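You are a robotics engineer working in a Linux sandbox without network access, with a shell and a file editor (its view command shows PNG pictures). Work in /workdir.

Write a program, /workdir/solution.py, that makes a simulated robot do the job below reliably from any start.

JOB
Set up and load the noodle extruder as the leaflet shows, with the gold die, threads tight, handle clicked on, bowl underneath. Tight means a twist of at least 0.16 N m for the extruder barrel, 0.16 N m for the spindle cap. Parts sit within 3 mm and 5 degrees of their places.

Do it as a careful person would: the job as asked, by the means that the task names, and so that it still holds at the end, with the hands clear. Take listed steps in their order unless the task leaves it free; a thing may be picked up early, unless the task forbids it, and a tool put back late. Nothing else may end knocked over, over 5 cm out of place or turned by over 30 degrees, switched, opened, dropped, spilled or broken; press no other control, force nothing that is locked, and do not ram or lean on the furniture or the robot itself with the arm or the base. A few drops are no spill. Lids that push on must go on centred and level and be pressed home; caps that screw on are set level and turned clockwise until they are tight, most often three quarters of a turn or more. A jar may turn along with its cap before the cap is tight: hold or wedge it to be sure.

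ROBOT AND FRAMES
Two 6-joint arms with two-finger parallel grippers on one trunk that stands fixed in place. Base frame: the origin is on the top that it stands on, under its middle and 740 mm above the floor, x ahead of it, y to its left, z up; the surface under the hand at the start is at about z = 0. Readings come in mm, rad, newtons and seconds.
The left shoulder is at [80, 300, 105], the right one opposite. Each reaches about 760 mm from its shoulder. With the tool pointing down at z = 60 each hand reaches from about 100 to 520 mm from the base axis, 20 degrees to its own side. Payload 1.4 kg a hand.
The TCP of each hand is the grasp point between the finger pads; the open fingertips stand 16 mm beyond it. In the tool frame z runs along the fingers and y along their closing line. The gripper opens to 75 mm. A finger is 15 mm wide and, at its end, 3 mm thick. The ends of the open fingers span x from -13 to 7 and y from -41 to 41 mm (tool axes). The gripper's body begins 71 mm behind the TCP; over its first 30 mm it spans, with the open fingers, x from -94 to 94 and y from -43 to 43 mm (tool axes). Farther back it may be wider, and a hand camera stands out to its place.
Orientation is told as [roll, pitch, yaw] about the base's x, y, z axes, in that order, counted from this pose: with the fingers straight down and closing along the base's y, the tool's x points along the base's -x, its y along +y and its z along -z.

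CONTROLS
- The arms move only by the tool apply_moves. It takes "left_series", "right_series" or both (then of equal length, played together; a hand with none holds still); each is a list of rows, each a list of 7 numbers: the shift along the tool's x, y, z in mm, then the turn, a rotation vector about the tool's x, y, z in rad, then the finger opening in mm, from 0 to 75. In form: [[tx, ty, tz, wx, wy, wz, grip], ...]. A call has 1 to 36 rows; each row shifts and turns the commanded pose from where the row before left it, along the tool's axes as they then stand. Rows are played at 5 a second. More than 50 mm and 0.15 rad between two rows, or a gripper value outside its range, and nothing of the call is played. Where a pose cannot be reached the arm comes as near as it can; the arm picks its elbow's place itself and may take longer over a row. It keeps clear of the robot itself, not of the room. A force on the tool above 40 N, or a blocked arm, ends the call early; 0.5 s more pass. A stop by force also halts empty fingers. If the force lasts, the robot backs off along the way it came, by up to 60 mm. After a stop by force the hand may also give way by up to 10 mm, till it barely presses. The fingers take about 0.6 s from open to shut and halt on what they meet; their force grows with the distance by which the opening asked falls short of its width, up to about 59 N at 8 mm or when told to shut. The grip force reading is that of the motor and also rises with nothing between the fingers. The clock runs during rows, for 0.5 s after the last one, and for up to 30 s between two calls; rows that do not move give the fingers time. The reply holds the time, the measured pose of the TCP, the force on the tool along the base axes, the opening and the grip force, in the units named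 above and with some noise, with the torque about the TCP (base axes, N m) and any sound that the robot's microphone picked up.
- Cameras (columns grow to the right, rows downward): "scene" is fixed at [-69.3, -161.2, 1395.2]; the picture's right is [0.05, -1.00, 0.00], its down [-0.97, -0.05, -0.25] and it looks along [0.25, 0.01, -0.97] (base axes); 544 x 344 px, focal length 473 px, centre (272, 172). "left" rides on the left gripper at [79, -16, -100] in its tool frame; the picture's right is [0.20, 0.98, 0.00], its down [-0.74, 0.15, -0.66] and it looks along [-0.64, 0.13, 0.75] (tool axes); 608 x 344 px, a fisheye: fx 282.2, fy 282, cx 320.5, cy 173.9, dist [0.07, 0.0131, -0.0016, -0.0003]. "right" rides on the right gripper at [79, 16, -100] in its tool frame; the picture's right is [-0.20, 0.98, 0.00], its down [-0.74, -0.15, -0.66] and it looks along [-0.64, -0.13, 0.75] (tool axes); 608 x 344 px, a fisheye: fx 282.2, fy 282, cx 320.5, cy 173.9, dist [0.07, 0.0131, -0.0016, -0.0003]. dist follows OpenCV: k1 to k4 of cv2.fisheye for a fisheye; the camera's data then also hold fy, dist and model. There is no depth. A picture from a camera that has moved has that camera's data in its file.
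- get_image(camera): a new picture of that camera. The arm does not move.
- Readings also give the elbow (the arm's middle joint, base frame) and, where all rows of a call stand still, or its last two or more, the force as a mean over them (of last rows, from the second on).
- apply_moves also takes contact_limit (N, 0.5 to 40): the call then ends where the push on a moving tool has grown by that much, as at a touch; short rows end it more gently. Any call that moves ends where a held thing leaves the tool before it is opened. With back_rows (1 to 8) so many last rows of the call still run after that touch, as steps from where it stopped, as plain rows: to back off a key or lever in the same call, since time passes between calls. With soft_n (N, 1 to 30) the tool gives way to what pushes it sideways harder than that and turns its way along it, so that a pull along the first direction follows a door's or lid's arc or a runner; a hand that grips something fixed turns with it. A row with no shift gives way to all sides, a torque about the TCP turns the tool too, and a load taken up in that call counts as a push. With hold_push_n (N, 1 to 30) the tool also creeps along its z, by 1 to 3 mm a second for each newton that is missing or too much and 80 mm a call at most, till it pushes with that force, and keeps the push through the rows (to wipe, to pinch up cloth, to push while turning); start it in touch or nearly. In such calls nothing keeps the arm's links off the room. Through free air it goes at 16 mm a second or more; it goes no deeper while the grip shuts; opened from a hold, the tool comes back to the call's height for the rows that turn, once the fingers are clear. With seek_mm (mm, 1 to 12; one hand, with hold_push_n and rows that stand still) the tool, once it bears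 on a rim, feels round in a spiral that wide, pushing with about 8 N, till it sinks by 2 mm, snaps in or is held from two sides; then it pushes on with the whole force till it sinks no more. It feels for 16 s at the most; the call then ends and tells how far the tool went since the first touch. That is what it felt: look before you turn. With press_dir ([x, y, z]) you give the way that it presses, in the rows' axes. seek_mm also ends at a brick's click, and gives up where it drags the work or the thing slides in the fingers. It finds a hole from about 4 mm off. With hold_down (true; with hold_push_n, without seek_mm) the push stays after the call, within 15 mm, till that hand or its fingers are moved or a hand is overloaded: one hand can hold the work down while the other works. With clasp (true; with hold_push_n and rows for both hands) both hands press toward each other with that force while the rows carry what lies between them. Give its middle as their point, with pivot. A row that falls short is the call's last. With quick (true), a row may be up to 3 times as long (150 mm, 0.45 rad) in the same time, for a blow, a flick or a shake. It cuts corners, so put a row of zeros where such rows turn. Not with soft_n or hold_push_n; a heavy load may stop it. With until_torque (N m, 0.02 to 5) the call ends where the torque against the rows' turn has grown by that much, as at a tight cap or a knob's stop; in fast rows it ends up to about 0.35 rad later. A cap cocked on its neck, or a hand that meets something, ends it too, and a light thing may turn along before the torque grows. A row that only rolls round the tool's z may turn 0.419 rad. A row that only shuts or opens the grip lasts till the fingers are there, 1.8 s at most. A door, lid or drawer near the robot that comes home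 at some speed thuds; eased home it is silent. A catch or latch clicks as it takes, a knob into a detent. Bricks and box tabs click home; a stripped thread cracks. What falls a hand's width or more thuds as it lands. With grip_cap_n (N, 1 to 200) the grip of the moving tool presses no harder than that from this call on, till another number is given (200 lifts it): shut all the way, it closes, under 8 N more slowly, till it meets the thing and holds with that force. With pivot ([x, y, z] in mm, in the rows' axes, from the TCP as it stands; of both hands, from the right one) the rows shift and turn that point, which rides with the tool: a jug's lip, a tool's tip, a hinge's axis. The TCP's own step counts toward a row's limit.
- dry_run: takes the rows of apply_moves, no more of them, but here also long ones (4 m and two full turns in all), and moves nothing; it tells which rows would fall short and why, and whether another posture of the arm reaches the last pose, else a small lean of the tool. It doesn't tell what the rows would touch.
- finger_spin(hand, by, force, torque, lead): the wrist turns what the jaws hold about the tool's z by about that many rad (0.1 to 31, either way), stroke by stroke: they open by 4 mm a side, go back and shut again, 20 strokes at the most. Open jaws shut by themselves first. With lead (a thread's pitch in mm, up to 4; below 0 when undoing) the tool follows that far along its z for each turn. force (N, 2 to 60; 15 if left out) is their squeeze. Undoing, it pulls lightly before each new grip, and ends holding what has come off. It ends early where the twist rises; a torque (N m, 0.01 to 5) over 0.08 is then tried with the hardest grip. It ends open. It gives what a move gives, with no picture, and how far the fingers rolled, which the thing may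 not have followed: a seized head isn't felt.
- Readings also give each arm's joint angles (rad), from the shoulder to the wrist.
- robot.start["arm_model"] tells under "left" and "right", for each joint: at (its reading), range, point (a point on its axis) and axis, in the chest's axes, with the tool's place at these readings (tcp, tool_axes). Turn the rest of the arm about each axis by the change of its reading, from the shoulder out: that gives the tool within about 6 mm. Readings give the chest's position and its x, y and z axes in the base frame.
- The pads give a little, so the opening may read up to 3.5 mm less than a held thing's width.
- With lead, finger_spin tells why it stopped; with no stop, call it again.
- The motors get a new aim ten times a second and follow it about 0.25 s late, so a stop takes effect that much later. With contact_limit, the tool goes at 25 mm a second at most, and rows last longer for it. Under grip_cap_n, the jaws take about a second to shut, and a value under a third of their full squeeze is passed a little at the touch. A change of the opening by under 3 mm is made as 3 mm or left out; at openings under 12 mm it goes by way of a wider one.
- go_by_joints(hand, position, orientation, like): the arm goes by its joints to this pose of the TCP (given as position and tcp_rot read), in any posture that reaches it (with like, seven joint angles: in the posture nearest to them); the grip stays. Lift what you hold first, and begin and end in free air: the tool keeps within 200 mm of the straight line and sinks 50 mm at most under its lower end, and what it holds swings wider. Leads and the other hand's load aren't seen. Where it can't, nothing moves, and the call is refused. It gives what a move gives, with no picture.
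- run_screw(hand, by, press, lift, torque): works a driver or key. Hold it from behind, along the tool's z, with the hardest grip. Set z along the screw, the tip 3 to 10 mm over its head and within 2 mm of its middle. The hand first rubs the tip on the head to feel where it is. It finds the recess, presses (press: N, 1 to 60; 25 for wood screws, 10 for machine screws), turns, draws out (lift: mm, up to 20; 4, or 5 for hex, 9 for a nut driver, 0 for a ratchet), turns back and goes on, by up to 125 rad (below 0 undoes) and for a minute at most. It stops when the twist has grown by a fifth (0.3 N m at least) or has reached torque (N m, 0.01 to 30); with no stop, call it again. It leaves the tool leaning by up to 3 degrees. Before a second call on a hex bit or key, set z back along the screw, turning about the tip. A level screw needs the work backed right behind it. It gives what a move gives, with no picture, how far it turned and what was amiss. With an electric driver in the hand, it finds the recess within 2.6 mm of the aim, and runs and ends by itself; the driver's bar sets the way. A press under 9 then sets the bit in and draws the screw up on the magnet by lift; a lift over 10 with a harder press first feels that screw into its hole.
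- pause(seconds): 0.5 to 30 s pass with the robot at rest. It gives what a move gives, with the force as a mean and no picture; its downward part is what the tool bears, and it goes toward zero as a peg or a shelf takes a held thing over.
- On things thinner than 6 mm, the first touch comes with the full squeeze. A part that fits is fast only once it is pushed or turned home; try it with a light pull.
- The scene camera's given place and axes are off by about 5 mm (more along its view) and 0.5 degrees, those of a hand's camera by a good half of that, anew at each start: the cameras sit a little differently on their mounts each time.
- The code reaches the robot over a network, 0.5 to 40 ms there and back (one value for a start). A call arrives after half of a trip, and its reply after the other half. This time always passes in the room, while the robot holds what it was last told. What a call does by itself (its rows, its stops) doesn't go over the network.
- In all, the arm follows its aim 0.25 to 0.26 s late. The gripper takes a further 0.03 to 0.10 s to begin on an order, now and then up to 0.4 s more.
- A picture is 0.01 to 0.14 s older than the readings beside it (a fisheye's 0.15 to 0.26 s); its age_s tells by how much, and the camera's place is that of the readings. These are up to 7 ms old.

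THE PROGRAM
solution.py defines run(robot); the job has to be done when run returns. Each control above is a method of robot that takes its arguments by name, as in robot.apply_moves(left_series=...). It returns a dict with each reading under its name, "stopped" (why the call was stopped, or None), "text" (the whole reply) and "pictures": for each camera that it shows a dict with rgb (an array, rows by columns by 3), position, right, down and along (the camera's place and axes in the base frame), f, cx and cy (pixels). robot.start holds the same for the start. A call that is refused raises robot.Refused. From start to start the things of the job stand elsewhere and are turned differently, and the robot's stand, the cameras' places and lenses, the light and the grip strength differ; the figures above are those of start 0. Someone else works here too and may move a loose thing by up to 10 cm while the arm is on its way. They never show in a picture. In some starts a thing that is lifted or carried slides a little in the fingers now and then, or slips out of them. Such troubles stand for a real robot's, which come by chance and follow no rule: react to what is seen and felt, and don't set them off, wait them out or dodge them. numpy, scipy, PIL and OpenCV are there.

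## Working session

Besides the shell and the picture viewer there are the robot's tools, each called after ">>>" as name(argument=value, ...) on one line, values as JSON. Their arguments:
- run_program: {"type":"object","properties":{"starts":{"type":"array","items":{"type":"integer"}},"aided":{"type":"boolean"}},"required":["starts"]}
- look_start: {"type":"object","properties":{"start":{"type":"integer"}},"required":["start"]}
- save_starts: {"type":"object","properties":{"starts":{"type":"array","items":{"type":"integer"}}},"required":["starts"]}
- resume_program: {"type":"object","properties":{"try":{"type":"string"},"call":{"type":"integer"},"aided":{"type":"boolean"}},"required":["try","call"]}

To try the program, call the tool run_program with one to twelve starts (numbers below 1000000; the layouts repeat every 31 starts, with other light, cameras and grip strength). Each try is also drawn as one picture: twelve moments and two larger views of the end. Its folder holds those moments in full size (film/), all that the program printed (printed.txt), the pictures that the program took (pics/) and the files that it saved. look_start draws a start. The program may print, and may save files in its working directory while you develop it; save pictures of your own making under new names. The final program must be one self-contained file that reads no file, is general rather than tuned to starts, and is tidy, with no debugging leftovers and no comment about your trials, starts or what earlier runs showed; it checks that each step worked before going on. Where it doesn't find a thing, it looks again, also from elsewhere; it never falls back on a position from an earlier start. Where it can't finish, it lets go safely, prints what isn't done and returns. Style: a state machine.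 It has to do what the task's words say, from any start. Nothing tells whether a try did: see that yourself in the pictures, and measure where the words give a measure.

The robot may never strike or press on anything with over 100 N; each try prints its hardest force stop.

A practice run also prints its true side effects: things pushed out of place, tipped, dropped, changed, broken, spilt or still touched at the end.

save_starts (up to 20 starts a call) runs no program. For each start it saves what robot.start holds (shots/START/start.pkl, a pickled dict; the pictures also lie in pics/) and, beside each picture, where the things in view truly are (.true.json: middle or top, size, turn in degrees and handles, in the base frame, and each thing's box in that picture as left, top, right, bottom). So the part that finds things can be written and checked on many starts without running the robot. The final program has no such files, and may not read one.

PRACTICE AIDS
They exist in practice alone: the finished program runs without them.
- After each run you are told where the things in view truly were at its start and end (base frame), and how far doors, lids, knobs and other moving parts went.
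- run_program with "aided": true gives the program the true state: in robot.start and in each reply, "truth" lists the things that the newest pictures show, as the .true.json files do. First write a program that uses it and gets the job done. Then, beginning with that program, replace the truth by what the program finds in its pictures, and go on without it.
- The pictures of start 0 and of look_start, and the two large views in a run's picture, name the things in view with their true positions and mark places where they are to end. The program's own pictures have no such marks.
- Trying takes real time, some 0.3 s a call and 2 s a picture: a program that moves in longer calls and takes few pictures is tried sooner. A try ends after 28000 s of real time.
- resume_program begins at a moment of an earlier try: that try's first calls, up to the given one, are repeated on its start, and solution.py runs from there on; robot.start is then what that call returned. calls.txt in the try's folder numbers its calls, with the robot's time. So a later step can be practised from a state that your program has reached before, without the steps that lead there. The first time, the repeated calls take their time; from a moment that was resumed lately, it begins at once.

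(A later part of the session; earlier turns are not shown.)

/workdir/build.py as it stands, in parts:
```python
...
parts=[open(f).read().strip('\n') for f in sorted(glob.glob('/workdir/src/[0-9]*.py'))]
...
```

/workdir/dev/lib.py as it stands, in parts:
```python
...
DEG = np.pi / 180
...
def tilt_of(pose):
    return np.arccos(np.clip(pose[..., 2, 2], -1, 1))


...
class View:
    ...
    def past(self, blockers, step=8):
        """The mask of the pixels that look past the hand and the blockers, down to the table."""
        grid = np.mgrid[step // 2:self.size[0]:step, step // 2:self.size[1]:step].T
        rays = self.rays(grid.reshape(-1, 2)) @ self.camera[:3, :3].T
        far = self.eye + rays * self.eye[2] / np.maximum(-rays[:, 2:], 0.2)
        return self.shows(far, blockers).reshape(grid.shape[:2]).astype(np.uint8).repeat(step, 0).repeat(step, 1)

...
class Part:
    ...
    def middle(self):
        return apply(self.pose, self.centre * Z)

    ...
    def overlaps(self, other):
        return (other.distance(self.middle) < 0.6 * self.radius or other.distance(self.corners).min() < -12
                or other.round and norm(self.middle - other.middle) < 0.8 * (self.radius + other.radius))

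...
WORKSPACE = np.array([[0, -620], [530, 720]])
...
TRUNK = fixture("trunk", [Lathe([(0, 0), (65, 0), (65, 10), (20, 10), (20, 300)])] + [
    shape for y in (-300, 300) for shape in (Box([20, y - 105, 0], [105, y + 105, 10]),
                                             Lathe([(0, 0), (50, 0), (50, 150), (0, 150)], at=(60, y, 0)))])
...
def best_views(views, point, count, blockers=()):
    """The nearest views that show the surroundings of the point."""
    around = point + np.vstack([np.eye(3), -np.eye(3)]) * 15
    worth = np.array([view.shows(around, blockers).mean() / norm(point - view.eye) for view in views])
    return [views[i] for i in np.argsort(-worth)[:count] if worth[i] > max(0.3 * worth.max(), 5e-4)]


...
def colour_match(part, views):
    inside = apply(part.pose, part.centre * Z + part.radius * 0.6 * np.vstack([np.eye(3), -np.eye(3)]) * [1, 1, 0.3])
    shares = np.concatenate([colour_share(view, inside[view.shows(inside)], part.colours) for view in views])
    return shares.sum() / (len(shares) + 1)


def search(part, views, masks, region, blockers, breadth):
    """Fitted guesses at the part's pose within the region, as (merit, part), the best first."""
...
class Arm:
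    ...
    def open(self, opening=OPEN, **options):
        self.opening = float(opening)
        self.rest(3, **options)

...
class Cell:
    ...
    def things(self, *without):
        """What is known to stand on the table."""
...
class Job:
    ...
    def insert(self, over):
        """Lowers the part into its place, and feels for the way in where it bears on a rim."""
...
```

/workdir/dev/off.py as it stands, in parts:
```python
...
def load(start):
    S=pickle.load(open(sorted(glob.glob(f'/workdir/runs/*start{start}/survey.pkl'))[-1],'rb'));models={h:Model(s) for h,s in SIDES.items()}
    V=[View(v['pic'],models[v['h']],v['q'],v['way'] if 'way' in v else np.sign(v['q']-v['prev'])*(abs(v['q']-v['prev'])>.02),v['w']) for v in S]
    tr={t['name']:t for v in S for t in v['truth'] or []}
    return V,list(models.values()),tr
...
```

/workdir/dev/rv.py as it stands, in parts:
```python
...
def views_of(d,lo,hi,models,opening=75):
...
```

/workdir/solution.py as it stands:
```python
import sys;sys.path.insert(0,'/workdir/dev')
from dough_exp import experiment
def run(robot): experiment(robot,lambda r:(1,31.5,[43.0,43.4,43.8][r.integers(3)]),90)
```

```bash
cd /workdir; cat src/55_vision.py; cat src/70_cell.py
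```

```text
# ---------------------------------------------------- finding and measuring

# Mean and spread of the tints, taken against that of the table in the same camera.
COLOURS = {"table": ((-0.01, 0, -0.1), (0.03, 0.03, 0.4)), "mat": ((-0.12, 0.32, -0.35), (0.08, 0.1, 0.4)),
           "wood": ((0.21, -0.22, -0.05), (0.04, 0.05, 0.25)), "shaded wood": ((0.3, -0.38, -0.5), (0.06, 0.09, 0.3)),
           "brown": ((0.37, -0.16, -0.55), (0.08, 0.07, 0.35)), "gold": ((0.42, -0.8, -0.95), (0.12, 0.25, 0.4)),
           "pale gold": ((0.29, -0.53, -0.55), (0.05, 0.07, 0.35)),
           "dough": ((0.16, -0.13, -0.15), (0.03, 0.04, 0.25)), "white": ((0.09, 0.04, 0.05), (0.025, 0.03, 0.2)),
           "steel": ((0.1, 0.01, -0.5), (0.04, 0.06, 0.5)), "red": ((0.8, -0.08, -0.7), (0.2, 0.12, 0.4))}
WORKSPACE = np.array([[0, -620], [530, 720]])
BOARD = 8.0
TRUNK = fixture("trunk", [Lathe([(0, 0), (65, 0), (65, 10), (20, 10), (20, 300)])] + [
    shape for y in (-300, 300) for shape in (Box([20, y - 105, 0], [105, y + 105, 10]),
                                             Lathe([(0, 0), (50, 0), (50, 150), (0, 150)], at=(60, y, 0)))])


def learn_table_tint(model, views):
    ground = np.mgrid[150:450:10, 0:600:10, 0:1].reshape(3, -1).T * [1, model.side, 1]
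    tints = np.vstack([v.sample(v.tint, ground[v.shows(ground)]) for v in views if v.model is model])
    model.table_tint = np.median(tints[(tints[:, 0] < -0.01) & (np.abs(tints[:, 1] + 0.05) < 0.15)], 0)


def colour_share(view, points, colours):
    """How likely the picture has one of the colours at each point."""
    tint = view.sample(view.tint, points) - view.model.table_tint
    odds = {name: (1 + norm((tint - mean) / spread) ** 2 / 6) ** -4.5 / np.prod(spread) ** 0.7
            for name, (mean, spread) in COLOURS.items()}
    return sum(odds[name] for name in colours) / sum(odds.values())


def visible_edges(view, part, blockers, spacing):
    """Edge points of the part that the view shows, their pixels and their normals in the picture."""
    points, along = part.edges(view.eye, spacing * norm(part.middle - view.eye) / view.focal[0])
    seen = np.flatnonzero(view.shows(points, blockers))
    seen = seen[np.unique(view.project(points[seen]) // (0.6 * spacing) @ [1, 1000], return_index=True)[1]]
    points, pixels = points[seen], view.project(points[seen])
    return points, pixels, unit(view.project(points + 0.1 * along[seen]) - pixels) @ [[0, 1], [-1, 0]]


def nearest_edges(view, pixels, normals, reach):
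    """How far along each normal the likeliest edge lies, and how clear it is (0 to 1)."""
    steps = np.arange(-int(2 * reach) - 3, int(2 * reach) + 4) / 2
    beside = np.array([-1.5, 0, 1.5])[:, None] * (normals @ [[0, 1], [-1, 0]])[:, None, None]
    grid = pixels[:, None, None] + steps[:, None, None] * normals[:, None, None] + beside
    colour = cv2.remap(view.lab, grid.astype(np.float32).reshape(len(pixels), -1, 2), None, cv2.INTER_CUBIC,
                       borderMode=cv2.BORDER_REPLICATE).reshape(len(pixels), len(steps), 3, 3)
    slope = norm((colour[:, 2:] - colour[:, :-2]).mean(2))
    crossing = norm(colour[:, 2:-2, 0] - colour[:, 2:-2, 2]) / 3
    before, here, after, steps = slope[:, :-2], slope[:, 1:-1], slope[:, 2:], steps[2:-2]
    clear = np.maximum(here - crossing, 0) * ((here >= before) & (here > after))
    best = np.arange(len(pixels)), (clear / (clear + 4) * np.exp(-0.5 * (steps / (0.6 * reach)) ** 2)).argmax(1)
    fraction = 0.25 * (before - after)[best] / np.minimum((before - 2 * here + after)[best], -1e-6)
    return steps[best[1]] + np.clip(fraction, -0.25, 0.25), clear[best] ** 2 / (clear[best] ** 2 + 6)


def misfit(pose, prior, point):
    """The shift of the point and the turn that lead from the prior to the pose."""
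    change = pose @ inverse(prior)
    return np.r_[apply(change, point) - point, rotvec(change)]


def fit_edges(parts, spreads, views, slacks, reaches, blockers=()):
    """Moves the parts, and the views within their slack, till their edges match the pictures.

    A spread is (mm, degrees), for all axes or each; a slack is in mm. Returns for each part the share
    of its edge points that found an edge, and the number of these points.
    """
    starts = [part.pose for part in parts] + [view.tool for view in views]
    pivots = [part.middle for part in parts] + [view.eye for view in views]
    spreads = list(spreads) + [(slack + 1e-3, slack / 4 + 1e-3) for slack in slacks]
    prior = np.ravel([(mm * np.ones(3), degrees * DEG * np.ones(3)) for mm, degrees in spreads]) ** -2.0
    poses = list(starts)
    for reach in reaches:
        normal = np.diag(prior)
        gradient = -prior * np.concatenate([misfit(*each) for each in zip(poses, starts, pivots)])
        centres = [apply(pose @ inverse(start), pivot) for pose, start, pivot in zip(poses, starts, pivots)]
        hits, counts = np.zeros(len(parts)), np.zeros(len(parts))
        for (i, part), (j, view) in itertools.product(enumerate(parts), enumerate(views, len(parts))):
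            others = [other for other in parts if other is not part] + list(blockers)
            points, pixels, normals = visible_edges(view, part, others, 3 if reach < 4 else 4)
            if len(points) < 4:
                continue
            offset, clear = nearest_edges(view, pixels, normals, reach)
            rate = np.stack([((view.project(points + 0.1 * axis) - pixels) * normals).sum(1) * 10
                             for axis in np.eye(3)], 1)
            slope = np.c_[rate, np.cross(points - centres[i], rate), -rate, -np.cross(points - centres[j], rate)]
            weight = clear / (1 + (offset / (0.3 * reach)) ** 2) / max(1, reach / 2) ** 2
            index = np.r_[6 * i:6 * i + 6, 6 * j:6 * j + 6]
            normal[np.ix_(index, index)] += slope.T @ (slope * weight[:, None])
            gradient[index] += slope.T @ (weight * offset)
            hits[i] += (clear * np.exp(-(offset / 1.1) ** 2)).sum()
            counts[i] += len(points)
        steps = np.linalg.solve(normal, gradient).reshape(-1, 6)
        poses = [shift(step[:3]) @ about(centre, spin(step[3:])) @ pose
                 for step, centre, pose in zip(steps, centres, poses)]
        for part, pose in zip(parts, poses):
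            part.pose = pose
        for view, pose in zip(views, poses[len(parts):]):
            view.place(pose)
    return hits / (counts + 10), counts


def best_fit(options, spreads, views, slacks, blockers):
    """Fits each list of parts; returns supports and parts of the one whose last part fits best, and moves the views."""
    tries = []
    for parts in options:
        own = [copy(view) for view in views]
        tries.append((fit_edges(parts, spreads, own, slacks, (10, 8, 6, 5, 4, 3, 2, 2), blockers)[0], parts, own))
    supports, parts, moved = max(tries, key=lambda each: each[0][-1])
    for view, other in zip(views, moved):
        view.place(other.tool)
    return supports, parts


def best_views(views, point, count, blockers=()):
    """The nearest views that show the surroundings of the point."""
    around = point + np.vstack([np.eye(3), -np.eye(3)]) * 15
    worth = np.array([view.shows(around, blockers).mean() / norm(point - view.eye) for view in views])
    return [views[i] for i in np.argsort(-worth)[:count] if worth[i] > max(0.3 * worth.max(), 5e-4)]


def resting_poses(part, tilts, headings=18):
    """Ways for the part to lie on a level top at z = 0, with its middle over the origin."""
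    poses = []
    for tilt in tilts:
        lying = turn(Y, tilt * DEG) @ shift(-part.centre * Z)
        lying = shift(-part.at(lying).corners[:, 2].min() * Z) @ lying
        count = headings + 6 if not part.round else 1 if tilt % 180 == 0 else 6 if tilt < 30 else headings
        poses.extend(turn(Z, np.arange(count) * 2 * np.pi / count) @ lying)
    return np.array(poses)


def ground_grid(region, step):
    x, y = (np.arange(low, high, step) for low, high in region.T)
    return np.stack(np.meshgrid(x, y, [0.0], indexing="ij"), -1)[:, :, 0]


def colour_votes(views, masks, points, colours):
    """For each point, the weight of the views that show one of the colours there, and that of all."""
    share, seen = np.zeros((2,) + points.shape[:-1])
    for view, mask in zip(views, masks):
        weight = view.sample(mask, points) * (300 / norm(points - view.eye)) ** 2
        share[weight > 0] += weight[weight > 0] * colour_share(view, points[weight > 0], colours)
        seen += weight
    return share, seen


def coloured_spots(part, views, masks, region, blockers):
    """Free places where the views agree on a patch of the colour and size of one on the part."""
    ground, spots = ground_grid(region, 7), []
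    free = np.all([other.distance(ground + 18 * Z) > 10 for other in blockers], 0)
    for colours, centre, radius in [(part.colours, part.centre, part.radius)] + part.marks:
        heights = apply(resting_poses(part, part.rests), centre * Z[None])[:, 0, 2]
        contrast = np.zeros(ground.shape[:2])
        for height in {round(h / 12) * 12 for h in heights}:
            share, seen = colour_votes(views, masks, ground + (height + BOARD / 2) * Z, colours)
            inner, outer = (ndimage.gaussian_filter(share, s * radius / 7)
                            / (ndimage.gaussian_filter(seen, s * radius / 7) + 0.3) for s in (0.5, 1.6))
            contrast = np.maximum(contrast, free * (inner - 0.8 * outer))
        peaks = (contrast == ndimage.maximum_filter(contrast, 5)) & (contrast > max(0.04, 0.15 * contrast.max()))
        spots.extend(ground[peaks][np.argsort(-contrast[peaks])[:5]])
    return spots


def line_up(part, pose, views, stride, blur):
    """Shifts the pose to where its edges line up best with the pictures; returns a score too."""
    span = np.arange(-4, 5) * stride
    offsets = np.array(list(itertools.product(span, span, (-BOARD / 2, BOARD / 2) if blur < 3 else (0,))))
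    score, total = np.zeros(len(offsets)), 5
    for view in views:
        points, _, normals = visible_edges(view, part.at(pose), (), 7)
        score += (view.sample(view.grain(blur), points + offsets[:, None]) @ (normals @ [1, -1j]) ** 2).real
        total += len(points)
    return score.max() / total, shift(offsets[score.argmax()]) @ pose


def rough_poses(part, spot, views, breadth):
    """The likeliest ways for the part to rest near the spot, with their scores."""
    extent = min(120, max(norm(shape.corners - part.centre * Z).max() for shape in part.shapes))
    coarse = []
    for tilt in part.rests:
        tried = [line_up(part, pose, views, extent / 8, 3 if extent < 45 else 5)
                 for pose in shift(spot + BOARD / 2 * Z) @ resting_poses(part, [tilt], 9 + 9 * breadth)]
        coarse += sorted(tried, key=first)[-breadth * max(2, 6 // len(part.rests)):]
    return [max((line_up(part, about(part.at(pose).middle, turn(Z, angle * DEG)) @ pose, views, 1 + extent / 40, 2)
                 for angle in (-7, -3.5, 0, 3.5, 7)), key=first) for _, pose in coarse]


def colour_match(part, views):
    inside = apply(part.pose, part.centre * Z + part.radius * 0.6 * np.vstack([np.eye(3), -np.eye(3)]) * [1, 1, 0.3])
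    shares = np.concatenate([colour_share(view, inside[view.shows(inside)], part.colours) for view in views])
    return shares.sum() / (len(shares) + 1)


def search(part, views, masks, region, blockers, breadth):
    """Fitted guesses at the part's pose within the region, as (merit, part), the best first."""
    guesses, found = [], []
    for spot in coloured_spots(part, views, masks, region, blockers):
        near = best_views(views, spot + 25 * Z, 3 + breadth, blockers)
        guesses += [(score * (0.25 + colour_match(part.at(pose), near)), part.at(pose))
                    for score, pose in rough_poses(part, spot, near, breadth)
                    if near and not any(map(part.at(pose).overlaps, blockers))]
    for _, guess in sorted(guesses, key=first, reverse=True)[:8 * breadth]:
        near = [copy(view) for view in best_views(views, guess.middle, 6, blockers)]
        if near:
            support = fit_edges([guess], [(8, 12)], near, [1.0] * len(near), (8, 6, 5, 4, 3, 2.5, 2, 2), blockers)[0][0]
            found.append((support * min(1, 0.4 + 1.5 * colour_match(guess, near)), guess))
    return sorted(found, key=first, reverse=True)


def identify(parts, views, region, blockers):
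    """Finds the parts in the views, no two at one place; returns those that were not found.

    A second pass is broader and less strict, and also allows for parts that have toppled.
    """
    missing, blockers = list(parts), [*blockers, TRUNK]
    for least, breadth in ((0.52, 1), (0.4, 3)):
        masks = [view.past(blockers) for view in views if missing]
        guesses = [(merit, part, guess) for part in missing for merit, guess in search(
            replace(part, rests=part.rests + (breadth > 1) * part.falls), views, masks, region, blockers, breadth)]
        for merit, part, guess in sorted(guesses, key=first, reverse=True):
            if part in missing and merit > least and not any(map(guess.overlaps, blockers)):
                part.pose = guess.pose
                missing.remove(part)
                blockers.append(part)
    return missing


def find_leaflet(points, random):
    """The slab under the slanted sheet of feature points behind the parts, if there is one."""
    points = points[((points > [300, -600, 40]) & (points < [750, 600, 400])).all(1)]
    if len(points) < 30:
        return []
    a, b, c = points[random.integers(len(points), size=(3, 200))]
    normals = unit(np.cross(b - a, c - a))
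    inliers = (np.abs(((points[:, None] - a) * normals).sum(-1)) < 3) & (norm(normals) > 0.5)
    sheet = points[inliers[:, inliers.sum(0).argmax()]]
    normal = np.linalg.svd(sheet - sheet.mean(0), full_matrices=False)[2][2]
    normal = normal * -np.sign(normal[0])
    pose = shift(sheet.mean(0))
    pose[:3, :3] = np.c_[unit(np.cross(Z, normal)), unit(np.cross(normal, np.cross(Z, normal))), normal]
    low, high = np.percentile(apply(inverse(pose), sheet), (0.5, 99.5), axis=0)
    return [fixture("leaflet", [Box([low[0] - 30, low[1] - 100, -60], [high[0] + 30, high[1] + 30, 2])], pose)]


def bare_spots(views, height):
    """Points of the table (at z = 0) with nothing but table or mat around them."""
    ground = ground_grid(np.array([[70, -390], [500, 660]]), 10)
    share, seen = colour_votes(views, [view.free for view in views], ground + height * Z, ("table", "mat"))
    bare = ndimage.gaussian_filter(share, 1) > 0.5 * ndimage.gaussian_filter(seen, 1) + 0.1
    return ground[ndimage.distance_transform_edt(np.pad(bare, 1))[1:-1, 1:-1] > 5.5]
# --------------------------------------------------------- room to move in

# Joint angles of the left arm from which its camera sees its half of the table, all well above it.
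SURVEY = np.array([
    [-8, -8, 118, 81, 44, -89], [-4, -34, 128, 75, 48, -101], [-69, -16, 133, 75, 60, -82], [-63, -35, 122, 73, 24, -50],
    [-45, -18, 108, 82, -18, -57], [-83, -31, 117, 81, 16, 63], [48, -17, 111, 81, -8, 2], [12, -26, 116, 78, -2, 27],
    [-51, -8, 131, -26, 15, 64], [-9, -21, 137, 18, -57, 99], [8, -30, 133, 56, -58, 85], [61, -33, 137, 65, -52, 90],
    [-35, 18, 58, 79, -19, 89], [-58, -3, 95, 72, 21, 70], [44, -6, 98, 79, -39, -43], [81, -29, 121, 78, -19, -69],
    [34, -34, 115, 69, -14, -25]]) * DEG
UNSURVEYED = fixture("far side", [Box([525, -900, 0], [900, 900, 95]), Box([640, -900, 0], [900, 900, 900])])
CUBE = np.array(list(itertools.product((-1, 1), repeat=3)))
POLE = np.array([[0, 0, 0], [-60, 0, 900.0]])


class Cell:
    """The arms and the things on the table; finds free ways and viewpoints among them."""

    def __init__(self, robot):
        self.arms = [Arm(robot, name) for name in SIDES]
        self.parts, self.table = make_parts(), 0.0
        self.stand = self.parts["stand"]
        self.fixtures, self.whereabouts = [], {}
        self.random = np.random.default_rng(0)

    def partner(self, arm):
        return self.arms[arm is self.arms[0]]

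    def things(self, *without):
        """What is known to stand on the table."""
        without += tuple(arm.load for arm in self.arms)
        things = [part for part in [*self.parts.values(), *self.fixtures] if part.pose is not None and part not in without]
        if self.stand.pose is None and self.stand in self.whereabouts and self.stand not in without:
            last = self.whereabouts[self.stand]
            top = self.stand.at(last).corners[:, 2].max()
            things.append(fixture("stand, somewhere", [Box([-180, -135, 0], [180, 135, top])], last))
        return things

    def lose(self, part, pose):
        """Notes that the part is not at this pose, though probably near it."""
        self.whereabouts[part], part.pose = pose, None

    def confirm(self, part, views, *others):
        """Refines the pose of a thing that stands still; raises Setback if it is not there."""
        if not views:
            return
        blockers = [*self.things(part), *others, *(arm.hand for arm in self.arms)]
        turns = turn(Z, np.array([0] if part.round else [-8, -4, 0, 4, 8]) * DEG)
        lined = max((line_up(part, pose, views, 3, 3) for pose in about(part.middle, turns) @ part.pose), key=first)[1]
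        (support,), (fitted,) = best_fit([[part.at(part.pose)], [part.at(lined)]], [(5, 5)], views,
                                         [0] + [2.5] * (len(views) - 1), blockers)
        if support < 0.35:
            self.lose(part, part.pose)
            raise Setback(f"the {part.name} is not where it was")
        part.pose = fitted.pose

    def gaps(self, arm, q, opening, loaded=True, without=None, partner_at=None):
        """For each set of joint angles: the height over the table, the gap to things, and that to the robot."""
        centres, radii = arm.balls(arm.model.frames(q), opening, loaded)
        height = centres[..., 2] - self.table
        near = np.min([thing.distance(centres) for thing in [*self.things(without), UNSURVEYED]], 0)

        # The controller guards the robot by the readings alone, and wants a wide berth.
        frames, partner = link_frames(arm.side, q), self.partner(arm)
        centres, foot = arm.balls(frames, opening, loaded)[0], np.array([60, 300 * arm.side, 0])
        hand, shoulder, elbow = centres[:, len(LINK_BALLS):], frames[:, None, 1, :3, 3], frames[:, None, 2, :3, 3]
        own = np.minimum(segment_distance(centres, *POLE) - 50, norm(centres) - 88)
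        own[:, len(LINK_BALLS):] = np.min([own[:, len(LINK_BALLS):], segment_distance(hand, foot, foot + 60 * Z) - 70,
                                           norm(hand - shoulder) - 65, segment_distance(hand, shoulder, elbow) - 45], 0)
        for angles in [partner.q] if partner_at is None else partner_at:
            others, sizes = partner.balls(link_frames(partner.side, angles), partner.opening, True)
            own = np.minimum(own, (cdist(centres.reshape(-1, 3), others) - sizes - 60).min(1).reshape(own.shape))
        # Over the shoulder's upright axis, the controller would swing the whole arm round.
        outreach = ((frames[:, 4, :3, 3] - foot) * frames[:, 0, :3, 0]).sum(1)
        own = np.minimum(own, outreach[:, None] - 60 + radii)
        return (np.array([height, near, own]) - radii).min(-1).T

    def detours(self, arm, ends):
        """Random joint angles around and above the straight ways between the two ends, the nearest first."""
        tools, normal = arm.model.tool(ends), self.random.normal
        share, scatter = self.random.uniform(-0.5, 1.5, (120, 1)).clip(0, 1), self.random.uniform(0.2, 1, (120, 1))
        offsets = share * (tools[1] - tools[0])[:3, 3] + scatter * normal([0, 0, 80], [80, 80, 60], (120, 3))
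        q = np.vstack([arm.model.joints(shift(offsets) @ tools[0] @ spin(share * rotvec(inverse(tools[0]) @ tools[1]))),
                       ends[0] + share * (ends[1] - ends[0])
                       + scatter * normal([0, -15, -5, 5, 0, 0], [25, 25, 25, 30, 20, 20], (120, 6)) * DEG,
                       PARK * arm.mirror])
        q = q[joint_room(q) > 2 * DEG]
        return q[np.argsort(joint_distance(q[:, None], ends).sum(1))]

    def route(self, arm, goal, margin):
        """Corners of a way in joint space that keeps the margin, less near its ends; None if none is found.

        A tree of paths grows from either end, till the two meet.
        """
        ends = np.array([arm.q, goal])
        at_ends = self.gaps(arm, ends, arm.opening) - 1.5

        def free(q):
            growth = joint_distance(q[:, None], ends)[..., None] * [0.15, 0.15, 0.02]
            needed = np.minimum((at_ends + growth).min(1), [margin + BOARD, margin, 3])
            return (self.gaps(arm, q, arm.opening) > needed).all(1)

        def reach(a, b):
            way = np.linspace(a, b, int(joint_distance(a, b) / 14) + 3)
            clear = free(way[1:])
            return b if clear.all() else way[int(0.75 * clear.argmin())]

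        def grow(tree, target):
            path = min(tree, key=lambda each: joint_distance(each[-1], target))
            tree.append([*path, reach(path[-1], target)])
            return tree[-1]

        trees, detours = ([[arm.q]], [[goal]]), self.detours(arm, ends)
        for count, target in enumerate([goal, *detours[free(detours)]]):
            one = grow(trees[count % 2], target)
            other = grow(trees[1 - count % 2], one[-1])
            if other[-1] is one[-1]:
                path, corners = (one + other[-2::-1])[::(-1) ** count], []
                while len(path) > 1:
                    path = path[next((i for i in range(len(path) - 1, 1, -1) if reach(path[0], path[i]) is path[i]), 1):]
                    corners.append(path[0])
                return corners
        return None

    def way(self, arm, goal):
        """The route with as wide a berth as there is."""
        routes = (self.route(arm, goal, margin) for margin in (70, 40, 20, 12) if joint_room(goal) > 0)
        return next((corners for corners in routes if corners is not None), None)

    def go(self, arm, goal):
        corners = self.way(arm, goal)
        if corners is None:
            raise Setback(f"no free way for the {arm.name} arm")
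        arm.travel(corners)

    def park(self, arm):
        if joint_distance(arm.q, PARK * arm.mirror) > 30:
            self.go(arm, PARK * arm.mirror)

    def viewpoint(self, arm, target, distance, elevation, unlike=(), partner_at=None):
        """Cost and joint angles of a clear view of the target, as square as may be to those from the eyes in `unlike`."""
        heading, roll, rise, sideways, upward, scale = self.random.uniform(
            [-180, -180, 8, -30, 8, 0.9], [180, 180, 85, 30, 26, 1.8], (12000, 6)).T
        cameras = (shift(target) @ turn(Z, heading * DEG) @ turn(Y, (90 + rise) * DEG) @ turn(Z, roll * DEG)
                   @ shift(-distance * scale[:, None] * Z) @ turn(Y, sideways * DEG) @ turn(X, -upward * DEG))
        q = arm.model.joints(cameras @ inverse(arm.model.mount))
        eyes = cameras[:, :3, 3]
        cost = 1.5 * scale + ((rise - elevation) / 35) ** 2 + joint_distance(q, arm.q) / 3000
        for eye in unlike:
            cost += 2 * (unit(eyes - target) @ unit(eye - target)) ** 2
        order = np.flatnonzero(joint_room(q) > 3 * DEG)
        order = order[np.argsort(cost[order])]
        partner = self.partner(arm)
        others, sizes = partner.balls(partner.model.frames(partner.q if partner_at is None else partner_at[0]), 40, False)
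        tall = [thing for thing in self.things() if thing.distance(target) > 30]
        around = target + np.vstack([CUBE * 25, CUBE * 25, CUBE * [70, 70, 20] - 55 * Z])
        around[:, 2] = np.maximum(around[:, 2], 10)
        options = [(np.inf, np.full(6, np.nan))]
        for batch in np.array_split(order, len(order) // 150 + 1) if len(order) else ():
            for i in batch[(self.gaps(arm, q[batch], arm.opening, partner_at=partner_at) > [60, 50, 8]).all(1)]:
                clear = (segment_distance(others[:, None], eyes[i], around[:8]) > sizes[:, None]).all(0).mean()
                options.append((cost[i] + 4 * (1 - arm.would_see(q[i], around, tall)) + 2 * (1 - clear), q[i]))
            if len(options) > 120:
                break
        return min(options, key=first)

    def look_at(self, arms, target, distance, elevation, unlike=(), partner_at=None):
        """A view of the target by the arm that has the best one, in a list that is empty if none has."""
        for _ in range(3):
            options = [(*self.viewpoint(arm, target, distance, elevation, unlike, partner_at), arm) for arm in arms]
            cost, q, arm = min(options, key=first)
            corners = self.way(arm, q) if np.isfinite(cost) else None
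            if corners is not None:
                arm.travel(corners)
                return [arm.look()]
        return []

    def sweep(self, arm):
        """Views of the arm's half of the table, from other places each time."""
        q = SURVEY * arm.mirror + self.random.uniform(-6, 6, SURVEY.shape) * DEG
        views = []
        for angles in q[(joint_room(q) > 0) & (self.gaps(arm, q, arm.opening) > [60, 30, 8]).all(1)]:
            self.go(arm, angles)
            views.append(arm.look())
        self.park(arm)
        return views
```

```bash
cd /workdir; cat src/60_arm.py; cat src/00_head.py; cat dev/go.sh dev/tail.py build.py dev/t61.py dev/t62.py dev/rv.py
```

```text
# ------------------------------------------------------------ driving an arm

OPEN = 75.0
PARK = np.array([15, -20, 100, 70, 0, 0]) * DEG  # joint angles of the left arm


class Arm:
    """Moves one arm to true poses, and keeps its readings and what it holds."""

    def __init__(self, robot, name):
        self.robot, self.name, self.side = robot, name, SIDES[name]
        self.model = Model(self.side)
        self.mirror = np.array([self.side, 1, 1, 1, self.side, self.side])
        self.opening, self.load, self.hold = OPEN, None, None
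        self.q, self.way, self.sounds = np.zeros(6), np.zeros(6), ""
        self.read(robot.start)
        self.aim = self.goal = self.probe = None
        # The joints are led by their drift, and by their friction in the direction of the move.
        self.drift, self.friction, self.heading = np.zeros(6), np.array([0.3, 0.3, 0.3, 0.4, 0.4, 0.4]) * DEG, np.zeros(6)

    def read(self, reply):
        raw = reply[f"{self.name}_joint angles"]
        q = self.mirror * [-raw[0], raw[1], raw[3], raw[4], raw[5] - np.pi / 2, raw[6]]
        self.way, self.q = np.where(np.abs(q - self.q) > 0.006, np.sign(q - self.q), self.way), q
        self.width, self.grip = reply[f"{self.name}_grip_width"], reply[f"{self.name}_grip_force"]
        self.force, self.torque = np.array(reply[f"{self.name}_force"]), np.array(reply[f"{self.name}_torque"])
        self.sounds += reply["text"].partition("heard")[2].partition("\n")[0]

    @property
    def tool(self):
        return self.model.tool(self.q, self.way)

    @property
    def carried(self):
        """The load at its place, as the fingers have squashed it."""
        load, pose = self.load, self.tool @ self.hold
        if not load.soft:
            return load.at(pose)
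        squash = np.diag([1, np.clip((self.width + 0.5) / (2 * load.radius), 0.7, 1), 1, 1])
        return replace(load, shapes=[load.at(squash)], pose=pose)

    @property
    def hand(self):
        return fixture("hand", hand_solids(self.width, 1.5), self.tool)

    def balls(self, frames, opening, loaded):
        """Centres and radii of balls that cover the links, the hand and its load, in this order."""
        balls = hand_balls(self.side, opening)
        if loaded and self.load is not None:
            held = self.load.at(self.hold)
            balls = np.vstack([balls, [*held.middle, 0.7 * held.radius], np.pad(held.corners[::5], ((0, 0), (0, 1)))])
        links = apply(frames[..., LINK_BALLS[:, 0], :, :], LINK_BALLS[:, None, 1:4])[..., 0, :]
        return (np.concatenate([links, apply(frames[..., 6, :, :], balls[:, :3])], -2),
                np.r_[LINK_BALLS[:, 4], balls[:, 3]])

    def take_over(self):
        """Makes the commanded pose known again, by commanding the present one."""
        self.aim = np.clip(self.q + self.give(self.q), LOWEST + 0.02, HIGHEST - 0.02)
        pose = forward(self.side, self.aim)
        angles = Rotation.from_matrix((pose @ DOWN)[:3, :3]).as_euler("xyz")
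        with suppress(self.robot.Refused):
            self.read(self.robot.go_by_joints(hand=self.name, position=pose[:3, 3].tolist(), orientation=angles.tolist()))
        self.goal, self.drift = self.tool, np.zeros(6)

    def give(self, q, push=(0, 0, 0)):
        """How far the soft joints must be led to bear the load and to push with it."""
        frames = link_frames(self.side, q)
        if self.load is None:
            return joint_torques(frames, frames[..., 6, :3, 3], push) / STIFFNESS
        centre = (frames[..., 6, :, :] @ self.hold @ [0, 0, self.load.centre, 1])[..., :3]
        return joint_torques(frames, centre, 9.81 * self.load.mass * Z + push) / STIFFNESS

    def series(self, poses, opening):
        """The rows that lead the commanded pose from the first of the poses through the others."""
        steps = inverse(np.array(poses[:-1])) @ poses[1:]
        return {f"{self.name}_series": np.c_[steps[:, :3, 3], rotvec(steps), [opening] * len(steps)].round(6).tolist()}

    def may_take(self, tools, opening):
        """Whether the controller, which guards the robot itself, would let the hand take the tool poses."""
        via, last = PARK * self.mirror, self.model.joints(np.array(tools))
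        path = np.vstack([np.linspace(self.aim, via, 4), np.linspace(via, last[0], 7)[1:-1], last])
        text = self.robot.dry_run(**self.series(forward(self.side, path), opening))["text"]
        short = re.findall(r"\d+", text.partition("(")[0])
        return "robot's body" not in text or int(short[-1]) < len(path) - len(tools)

    def play(self, aims, **options):
        """Plays one row for each set of joint angles; raises Setback where the arm does not follow."""
        if not np.isfinite(aims).all():
            raise Setback("a pose is out of reach")
        aims = np.clip(aims, LOWEST + 0.01, HIGHEST - 0.01)
        poses = [forward(self.side, self.aim)]
        for pose in forward(self.side, aims):
            poses.extend(line(poses[-1], pose, 44))
        for begin in range(0, len(poses) - 1, 36):
            reply = self.robot.apply_moves(**self.series(poses[begin:begin + 37], self.opening), **options)
            self.read(reply)
            if reply["stopped"] or "out of reach" in reply["text"]:
                self.take_over()
                raise Setback(reply["stopped"] or f"the {self.name} arm fell short")
        self.aim = aims[-1]

    def rest(self, rows=3, **options):
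        self.play(np.tile(self.aim, (rows, 1)), **options)

    def travel(self, corners):
        """Goes through the corners along straight lines in joint space, gently at each."""
        if joint_distance(self.q + self.give(self.q), self.aim) > 12:
            self.take_over()
        path, pace = [], 30 if self.load is None else 22
        for a, b in zip([self.aim - self.give(self.aim)] + list(corners), corners):
            t = np.linspace(0, np.pi, int(1.57 * joint_distance(a, b) / pace) + 3)[1:, None]
            path.extend(a + (b - a) * (1 - np.cos(t)) / 2)
        path = np.array(path + [path[-1]] * 2)
        self.play(path + self.give(path))
        self.goal, self.drift = self.model.tool(path[-1]), np.zeros(6)

    def follow(self, poses, push=(0, 0, 0), still=1, **options):
        """Plays one row for each true pose."""
        path = self.model.joints(np.array([self.tool, *poses]))
        headings = np.tanh(np.diff(path, axis=0) / (0.03 * DEG))
        aims = path[1:] + self.give(path[1:], np.array(push)) + self.drift + headings * self.friction
        self.goal, self.heading = poses[-1], headings[-1]
        self.play(np.vstack([aims] + [aims[-1]] * still), **options)

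    def glide(self, pose, step=10):
        self.follow(line(self.goal, pose, step))

    def correct(self, pose, gain=0.4):
        """Learns drift and friction from what the joints lack to the pose."""
        lack = np.nan_to_num(self.model.joints(pose) - self.model.joints(self.tool))
        self.drift = np.clip(self.drift + gain * lack, -3 * DEG, 3 * DEG)
        self.friction = np.clip(self.friction + gain * lack * self.heading, 0.05 * DEG, 1.2 * DEG)

    def settle(self, pose, tolerance=1.2, point=(0, 0, 0), step=10):
        """Glides to the pose and works off what a point of the tool lacks to its place."""
        self.glide(pose, step)
        for _ in range(9):
            self.correct(pose)
            off = misfit(self.tool, pose, apply(pose, point))
            if norm(off[:3] * [1, 1, 0.6]) < tolerance and norm(off[3:]) < 1.2 * DEG * tolerance ** 0.5:
                return
            self.follow([pose])
        if norm(off[:3]) > 5:
            raise Setback(f"the {self.name} hand is held back")

    def unwind(self):
        """Drops what was learnt while the hand was held back, so that the next move starts true."""
        self.drift, self.friction = self.drift.clip(-0.2 * DEG, 0.2 * DEG), self.friction.clip(0.15 * DEG, 0.45 * DEG)
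        self.goal = self.tool

    def relax(self):
        """Stops pushing on whatever the hand touches."""
        self.follow([self.tool])

    def open(self, opening=OPEN, **options):
        self.opening = float(opening)
        self.rest(3, **options)

    def shut(self, force, opening=0.0):
        """Shuts the fingers and waits till they are at rest; a thing that yields to them may stop a call."""
        self.opening = opening
        for count in range(7):
            before = self.width
            with suppress(Setback):
                self.rest(2 if count else 1, grip_cap_n=force)
                if count and before - self.width < 0.6:
                    break

    def view(self, reply):
        self.probe = View(reply["pictures"][self.name], self.model, self.q, self.way, self.width)
        return copy(self.probe)

    def would_see(self, q, points, blockers):
        """The share of the points that the camera would show from these joint angles."""
        self.probe.place(self.model.tool(q))
        return self.probe.shows(points, blockers).mean()

    def look(self):
        self.rest(2)
        return self.view(self.robot.get_image(camera=self.name))
"""Sets up and loads the noodle extruder in the order of its leaflet.

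The hand cameras survey the table, which also calibrates the arms. Parts are
found and measured by fitting edge models to the pictures. A state machine then
takes each part through finding, picking, placing, fastening and checking.

Lengths are in mm, angles in rad, forces in N. A pose is a 4 x 4 matrix; most
functions also take whole stacks of them.
"""
import itertools
import re
from contextlib import suppress
from copy import copy
from dataclasses import dataclass, field, replace
from enum import Enum, auto
from functools import cached_property
from operator import itemgetter

import cv2
import numpy as np
from scipy import ndimage, sparse
from scipy.sparse.csgraph import connected_components, dijkstra
from scipy.spatial import ConvexHull
from scipy.spatial.distance import cdist
from scipy.spatial.transform import Rotation

DEG = np.pi / 180
X, Y, Z = np.eye(3)
first = itemgetter(0)


class Setback(Exception):
    """A move or a check did not come out as planned."""
#!/bin/bash
# go.sh [jobfile|-] [until-expression]
cd /workdir; python3 build.py
R=None; [ -n "$1" ] && [ "$1" != - ] && R="'/workdir/runs/$1.pkl'"
cat > solution.py <<F
import sys;sys.path.insert(0,'/workdir/dev')
from tail import drive,State
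def run(robot): drive(robot,$R,lambda job,state:${2:-job.setbacks>2})
F
"""Development wrapper: logs, keeps views and job states."""
import re,sys,os,time,pickle,glob,traceback,io
os.environ['OMP_NUM_THREADS']=os.environ['OPENBLAS_NUM_THREADS']='1'
sys.path.insert(0,'/workdir/dev')
import lib
from lib import *
cv2.setNumThreads(1);np.set_printoptions(precision=2,suppress=True,linewidth=200)
NAMES={'stand':'noodle extruder stand','gold die':'round hole die','slotted die':'slotted die','barrel':'extruder barrel','dough':'buckwheat dough roll','piston':'extruder piston','cap':'spindle cap','handle':'spindle handle','bowl':'blue noodle bowl'}
SPY=None
def the_spy(): return SPY
class Spy:
    def __init__(s,r): s.r=r;s.start=r.start;s.Refused=r.Refused;s.n=0;s.truth={};s.t=0;s.fmax=0;s.lines=set()
    def __reduce__(s): return the_spy,()
    def call(s,name,k):
        s.n+=1
        try: r=getattr(s.r,name)(**k)
        except s.Refused as e: log('  REFUSED',name,e);raise
        for l in r['text'].split('\n'):
            key=re.sub(r'[-\d.]+','',l)
            if key not in s.lines and len(s.lines)<150: s.lines.add(key);not l.startswith(('left_','right_','chest','time','taken')) and 'joints allow' not in l and log('  TEXT',l[:300])
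        s.t=r.get('time',s.t)
        for t in r.get('truth') or []:
            old=s.truth.get(t['name'])
            if old and t['centre'][2]>0 and t['name'] not in s.own and norm(np.array(old['centre'])-t['centre'])>3: log('  TRUTH moved',t['name'],old['centre'],'->',t['centre'],old.get('yaw'),t.get('yaw'))
            s.truth[t['name']]=t
        s.grip=(r.get('left_grip_force'),r.get('right_grip_force'))
        if r.get('stopped'): log('  STOP',r['stopped'],r['left_torque'],r['right_torque'])
        if 'heard' in r['text']: log('  heard',r['text'].partition('heard')[2].partition('\n')[0])
        return r
    own=()
    def get_image(s,**k): return s.call('get_image',k)
    def apply_moves(s,**k): return s.call('apply_moves',k)
    def dry_run(s,**k):
        r=s.r.dry_run(**k);s.n+=1;"in reach" in r["text"] or log("  DRY",r["text"][:110]);return r
    def go_by_joints(s,**k): return s.call('go_by_joints',k)
def log(*a): print(f'[{SPY.n}]',*a,flush=True)
def slim(v):
    v=copy(v)
    for k in('lab','tint','free'): v.__dict__.pop(k,0)
    v.grains={};return v
def true_offset(name):
    a,b=SPY.truth.get(NAMES[name]),SPY.truth.get(NAMES['stand'])
    if not(a and b): return ''
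    S=shift(b['centre'])@turn(Z,b['yaw']*DEG)@shift([0,5,-46.5]);return f"true c {apply(inverse(S),a['centre']).round(1)} tilt {a['tilt']}"
MID={'gold die':11,'barrel':39,'dough':31,'piston':12,'cap':46,'handle':11,'bowl':18.5}
def wrap(obj,name,after):
    f=getattr(obj,name)
    def g(*a,**k):
        r=f(*a,**k);after(r,*a,**k);return r
    setattr(obj,name,g)
COUNT=[0];FITS=[]
def keep(parts,views,blockers):
    COUNT[0]+=1;pickle.dump(([replace(p,shapes=list(p.shapes)) for p in parts],[slim(v) for v in views],blockers),open(f'fits/{COUNT[0]}.pkl','wb'));return COUNT[0]
def best_fit_logged(options,spreads,views,slacks,blockers,f=lib.best_fit):
    before=[p.pose for p in options[0]];r=f(options,spreads,views,slacks,blockers)
    log(f'  fit#{keep(r[1],views,blockers)} n{len(options)}',*(f'{p.name} {s:.2f} d{misfit(p.pose,b,p.middle)[:3].round(1)} r{norm(misfit(p.pose,b,p.middle)[3:])/DEG:.1f}' for s,p,b in zip(*r,before)));return r
def on_close(r,job,stand,part,views,blockers):
    o=inverse(r)@part.pose
    log(f'  CLOSE#{keep([stand.at(r),part],views,blockers)} {part.name} c {apply(o,MID[part.name]*Z).round(1)} tilt {tilt_of(o)/DEG:.1f}',true_offset(part.name),'eyes',*[apply(inverse(r),v.eye).round().astype(int) for v in views])
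def on_lower(r,job,tool,depth,*a):
    log(f'  lower {r:.1f}/{depth:.1f} off',misfit(job.arm.tool,tool,tool[:3,3])[:2].round(1),'F',job.arm.force)
def install():
    lib.best_fit=best_fit_logged;wrap(Job,'fit_closely',on_close);wrap(Job,'lower',on_lower)
    wrap(Job,'rub',lambda r,job,over:log('  RUB',(over[:3,3]-job.arm.tool[:3,3]).round(1)))
    wrap(Arm,'open',lambda r,a,o=OPEN:abs(a.width-o)>3 and log('  OPEN',o,a.width))
    wrap(Arm,'shut',lambda r,a,f,o=0:log('  shut',a.name,a.width,SPY.grip))
    wrap(Arm,'settle',lambda r,a,pose,tolerance=1.2,point=(0,0,0),step=10:tolerance<1.3 and log('  settled',misfit(a.tool,pose,apply(pose,point))[:3].round(1)))
    wrap(lib,'identify',lambda r,parts,*a:log('  identify',{p.name:None if p.pose is None else p.middle.round().tolist() for p in parts}))
    wrap(Planner,'pick',lambda r,p,step,whim:log('  plan',r[0].name,'lean',round(tilt_of(r[1]@DOWN)/DEG),'relay',r[2]))
    wrap(Cell,'viewpoint',lambda r,*a,**k:np.isinf(r[0]) and log('  no viewpoint',a[1].name))
    wrap(Job,'twist',lambda r,job,tools:log('  twist',r,'/',len(tools),'T',job.arm.torque,'F',job.arm.force))
    fo=Arm.follow
    def follow(s,poses,push=(0,0,0),still=1,**k):
        fo(s,poses,push,still,**k)
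        if sys._getframe(1).f_code.co_name=='tighten': print(s.torque[2],end=' ')
        if push[2]<-3.5: log('   push',push[2],'F',s.force,'off',(s.tool[:3,3]-poses[-1][:3,3]).round(1))
    Arm.follow=follow
def upgrade(job,robot):
    for k,v in dict(way=0,picked=0).items(): job.__dict__.setdefault(k,v)
    for a in job.cell.arms:
        a.__dict__.setdefault('grip',10)
        if not hasattr(a,'drift'):
            a.drift,a.friction,a.heading=np.zeros(6),np.array([.3,.3,.3,.4,.4,.4])*DEG,np.zeros(6)
            a.probe=[v for v in pickle.load(open(os.path.dirname(RESUME[0])+'/../survey_views.pkl','rb')) if v.model.side==a.side][0];a.probe.model=a.model
RESUME=[None]
def drive(robot,resume=None,until=None,prepare=None):
    global SPY
    sys.stdout=open('out.txt','w');SPY=Spy(robot);install();os.makedirs('fits',exist_ok=True);os.makedirs('jobs',exist_ok=True)
    if resume:
        RESUME[0]=resume
        job,state,SPY.n,SPY.truth=pickle.load(open(resume,'rb'));fresh={s.name:s for s in make_steps()};job.steps=[fresh[s.name] for s in job.steps];[job.cell.parts[k].__dict__.update({a:b for a,b in p.__dict__.items() if a!='pose'}) for k,p in make_parts().items() if k!='stand'];upgrade(job,robot)
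    else: job,state=Job(SPY),State.SURVEY
    if prepare: state=prepare(job,state) or state
    t0=time.time();import cProfile;pr=cProfile.Profile();pr.enable()
    try:
        while state is not State.END:
            name=job.steps[0].name if job.steps else ''
            SPY.own=(NAMES.get(name),)
            log(f'== {state.name} {name} t={SPY.t:.0f} real={time.time()-t0:.0f} cpu={time.process_time():.0f}')
            if job.surveyed:
                if job.views: pickle.dump([slim(v) for v in job.views],open('survey_views.pkl','wb'));job.views=[]
                [setattr(a,'probe',slim(a.probe)) for a in job.cell.arms];pickle.dump((job,state,SPY.n,SPY.truth),open(f'jobs/{SPY.n}.pkl','wb'))
            if until and until(job,state): break
            state=job.advance(state)
    except Exception: traceback.print_exc(file=sys.stdout)
    pr.disable();pr.dump_stats('prof')
    log('END',[s.name for s in job.steps],f't={SPY.t:.0f} real={time.time()-t0:.0f}')

def surveyed_job(robot):
    """the pickled job after the survey of an earlier run on this start"""
    for f in sorted(glob.glob('/workdir/runs/0[4-9]*/jobs/11[5-9].pkl'),reverse=True):
        d=f.split('/jobs')[0]
        a=cv2.imread(d+'/pics/000_left.png')
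        if a is not None and np.abs(a[...,::-1].astype(float)-robot.start['pictures']['left']['rgb']).mean()<2: return f
def restart(job):
    for a in job.cell.arms:
        a.read(SPY.start);a.take_over();a.travel([PARK*a.mirror])
import glob,sys
parts=[open(f).read().strip('\n') for f in sorted(glob.glob('/workdir/src/[0-9]*.py'))]
text='\n\n\n'.join(parts)+'\n'
open('/workdir/dev/lib.py','w').write(text)
if len(sys.argv)>1: open('/workdir/solution.py','w').write(text)
import sys;sys.path.insert(0,'/workdir/dev')
from rv import *
job,state,n,truth=pickle.load(open('/workdir/runs/048_start84/jobs/589.pkl','rb'))
cell=job.cell;L=cell.fixtures[0];print(L.corners.round(),truth['noodle extruder leaflet'])
print(L.distance(np.array([[437,114,21.],[460,90,29]])))
V=views_of('048_start84',645,770,{a.name:a.model for a in job.cell.arms},0)
cap=cell.parts['cap']
B=[*cell.things(cap),TRUNK]
for b in (B,[x for x in B if x is not L]):
    masks=[v.past(b) for v in V]
    print([s.round()[:2] for s in coloured_spots(cap,V,masks,WORKSPACE,b)])
    for m,g in search(cap,V,masks,WORKSPACE,b,1)[:3]: print(round(m,2),g.middle.round(),L.distance(g.middle),L.distance(g.corners).min())
print([round(v.shows(np.array([[455,95,29.]]),[L]).mean()) for v in V])
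import sys;sys.path.insert(0,'/workdir/dev')
from rv import *
job,state,n,truth=pickle.load(open('/workdir/runs/048_start80/jobs/142.pkl','rb'))
cell=job.cell
print({k:(p.middle.round(),round(tilt_of(p.pose)/DEG)) for k,p in cell.parts.items() if p.pose is not None},cell.table)
for k in('round hole die','extruder barrel','spindle cap','extruder parts board'): print(truth[k])
fs=sorted(glob.glob('/workdir/runs/048_start80/pics/*t.png'),key=lambda f:int(f.split('/')[-1].split('_')[0]))[-4:];print(fs)
V=views_of('048_start80',int(fs[0].split('/')[-1].split('_')[0]),999,{a.name:a.model for a in job.cell.arms})
from sf import draw
ims=[draw(v,[cell.parts['gold die'],cell.parts['barrel'],cell.parts['cap']]) for v in V]
cv2.imwrite('/workdir/view/a.png',np.vstack([np.hstack(ims[i:i+2]) for i in (0,2)]))
"""rebuild views from a run's pics"""
import sys;sys.path.insert(0,'/workdir/dev')
from tail import *
def jobs_of(d): return sorted(glob.glob(f'/workdir/runs/{d}/jobs/*.pkl'),key=lambda f:int(f.split('/')[-1][:-4]))
def views_of(d,lo,hi,models,opening=75):
    V=[];prev={}
    for f in sorted(glob.glob(f'/workdir/runs/{d}/pics/*_*t.json'),key=lambda f:int(f.split('/')[-1].split('_')[0])):
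        n,h=f.split('/')[-1][:-5].split('_');n=int(n)
        if not lo<=n<=hi: continue
        j=json.load(open(f));j['rgb']=cv2.imread(f[:-4]+'png')[...,::-1];C=shift(j['position']);C[:3,:3]=np.c_[j['right'],j['down'],j['along']]
        q=backward(SIDES[h],C@inverse(camera_mount(SIDES[h])));w=np.sign(q-prev.get(h,q));prev[h]=q
        V.append(View(j,models[h],q,w,opening));V[-1].n=n
    return V
import json
def survey_of(d):
    f=f'/tmp/sv_{d}.pkl'
    if not os.path.exists(f):
        M={h:Model(s) for h,s in SIDES.items()};V=views_of(d,0,114,M);P,n=calibrate(V,list(M.values()))
        for m in M.values(): learn_table_tint(m,V)
        pickle.dump(([slim(v) for v in V],find_leaflet(P[n>2],np.random.default_rng(0))),open(f,'wb'))
    return pickle.load(open(f,'rb'))
```

```bash
cd /workdir; python3 build.py; cat > dev/t63.py <<'E'
import sys;sys.path.insert(0,'/workdir/dev')
from rv import *
job,state,n,truth=pickle.load(open('/workdir/runs/048_start80/jobs/142.pkl','rb'))
cell=job.cell
V=views_of('048_start80',159,171,{a.name:a.model for a in job.cell.arms})
die=cell.parts['gold die'];print(truth['round hole die'],die.middle,cell.whereabouts.get(die))
B=[*cell.things(die),TRUNK];masks=[v.past(B) for v in V]
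reg=np.clip(die.middle[:2]+[[-150],[150]],*WORKSPACE)
for br in (1,3):
    for m,g in search(replace(die,rests=die.rests+(br>1)*die.falls),V,masks,reg,B,br)[:10]:
        near=best_views(V,g.middle,6,B)
        print(br,round(m,2),g.middle.round(),round(tilt_of(g.pose)/DEG),round(colour_match(g,near),2),[o.name for o in B if g.overlaps(o)])
E
python3 dev/t63.py; grep -E "^\[[0-9]+\] ==|^[A-Z_]+: |identify|moved" runs/048_start80/out.txt | head -20
```

```text
{'name': 'round hole die', 'centre': [368.0, 320.0, 11.0], 'size': [45.0, 45.0, 22.0], 'yaw': 38.0, 'tilt': 0, 'foot_top_z': [0.0, 22.0]} [375.58 310.6    2.64] [[  0.91  -0.23   0.34 319.35]
 [  0.23   0.97   0.03 375.64]
 [ -0.34   0.05   0.94   0.55]
 [  0.     0.     0.     1.  ]]
1 0.5 [374. 316.   7.] 5 0.76 []
1 0.38 [376. 310.  21.] 9 0.76 []
1 0.36 [375. 314.  15.] 19 0.86 []
1 0.34 [373. 313.  18.] 17 0.84 []
3 0.69 [376. 312.   3.] 178 0.78 []
3 0.5 [374. 316.   7.] 5 0.76 []
3 0.38 [376. 310.  21.] 9 0.76 []
3 0.36 [375. 314.  15.] 19 0.86 []
3 0.34 [373. 313.  18.] 17 0.84 []
3 0.33 [378. 311.  19.] 12 0.81 []
3 0.32 [378. 310.  17.] 11 0.81 []
3 0.32 [377. 310.  19.] 15 0.8 []
3 0.26 [373. 315.  23.] 90 0.74 []
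3 0.26 [379. 306.  21.] 95 0.6 []
[0] == SURVEY gold die t=0 real=0 cpu=0
[114]   identify {'stand': [273.0, 13.0, 5.0]}
[114]   identify {'bowl': [234.0, -405.0, 31.0], 'handle': [242.0, -309.0, 16.0], 'gold die': [325.0, 377.0, 7.0], 'slotted die': [241.0, 440.0, 10.0], 'barrel': [363.0, 223.0, 20.0], 'dough': [297.0, -216.0, 36.0], 'piston': [300.0, -134.0, 9.0], 'cap': [188.0, 157.0, 33.0]}
[117] == PICK gold die t=292 real=468 cpu=63
PICK: the gold die is not where it was
[125] == RECOVER gold die t=304 real=479 cpu=63
[127] == FIND gold die t=306 real=481 cpu=64
[142]   identify {'gold die': [376.0, 311.0, 3.0]}
[142] == PICK gold die t=344 real=526 cpu=73
PICK: no grasp takes the gold die to its place
[142] == RECOVER gold die t=344 real=527 cpu=74
[144] == PICK gold die t=351 real=533 cpu=74
PICK: no grasp takes the gold die to its place
[144] == RECOVER gold die t=351 real=534 cpu=75
[146] == PICK gold die t=354 real=536 cpu=75
PICK: no grasp takes the gold die to its place
[146] == RECOVER gold die t=354 real=537 cpu=76
[148] == PICK gold die t=356 real=538 cpu=76
PICK: no grasp takes the gold die to its place
[148] == RECOVER gold die t=356 real=539 cpu=76
```

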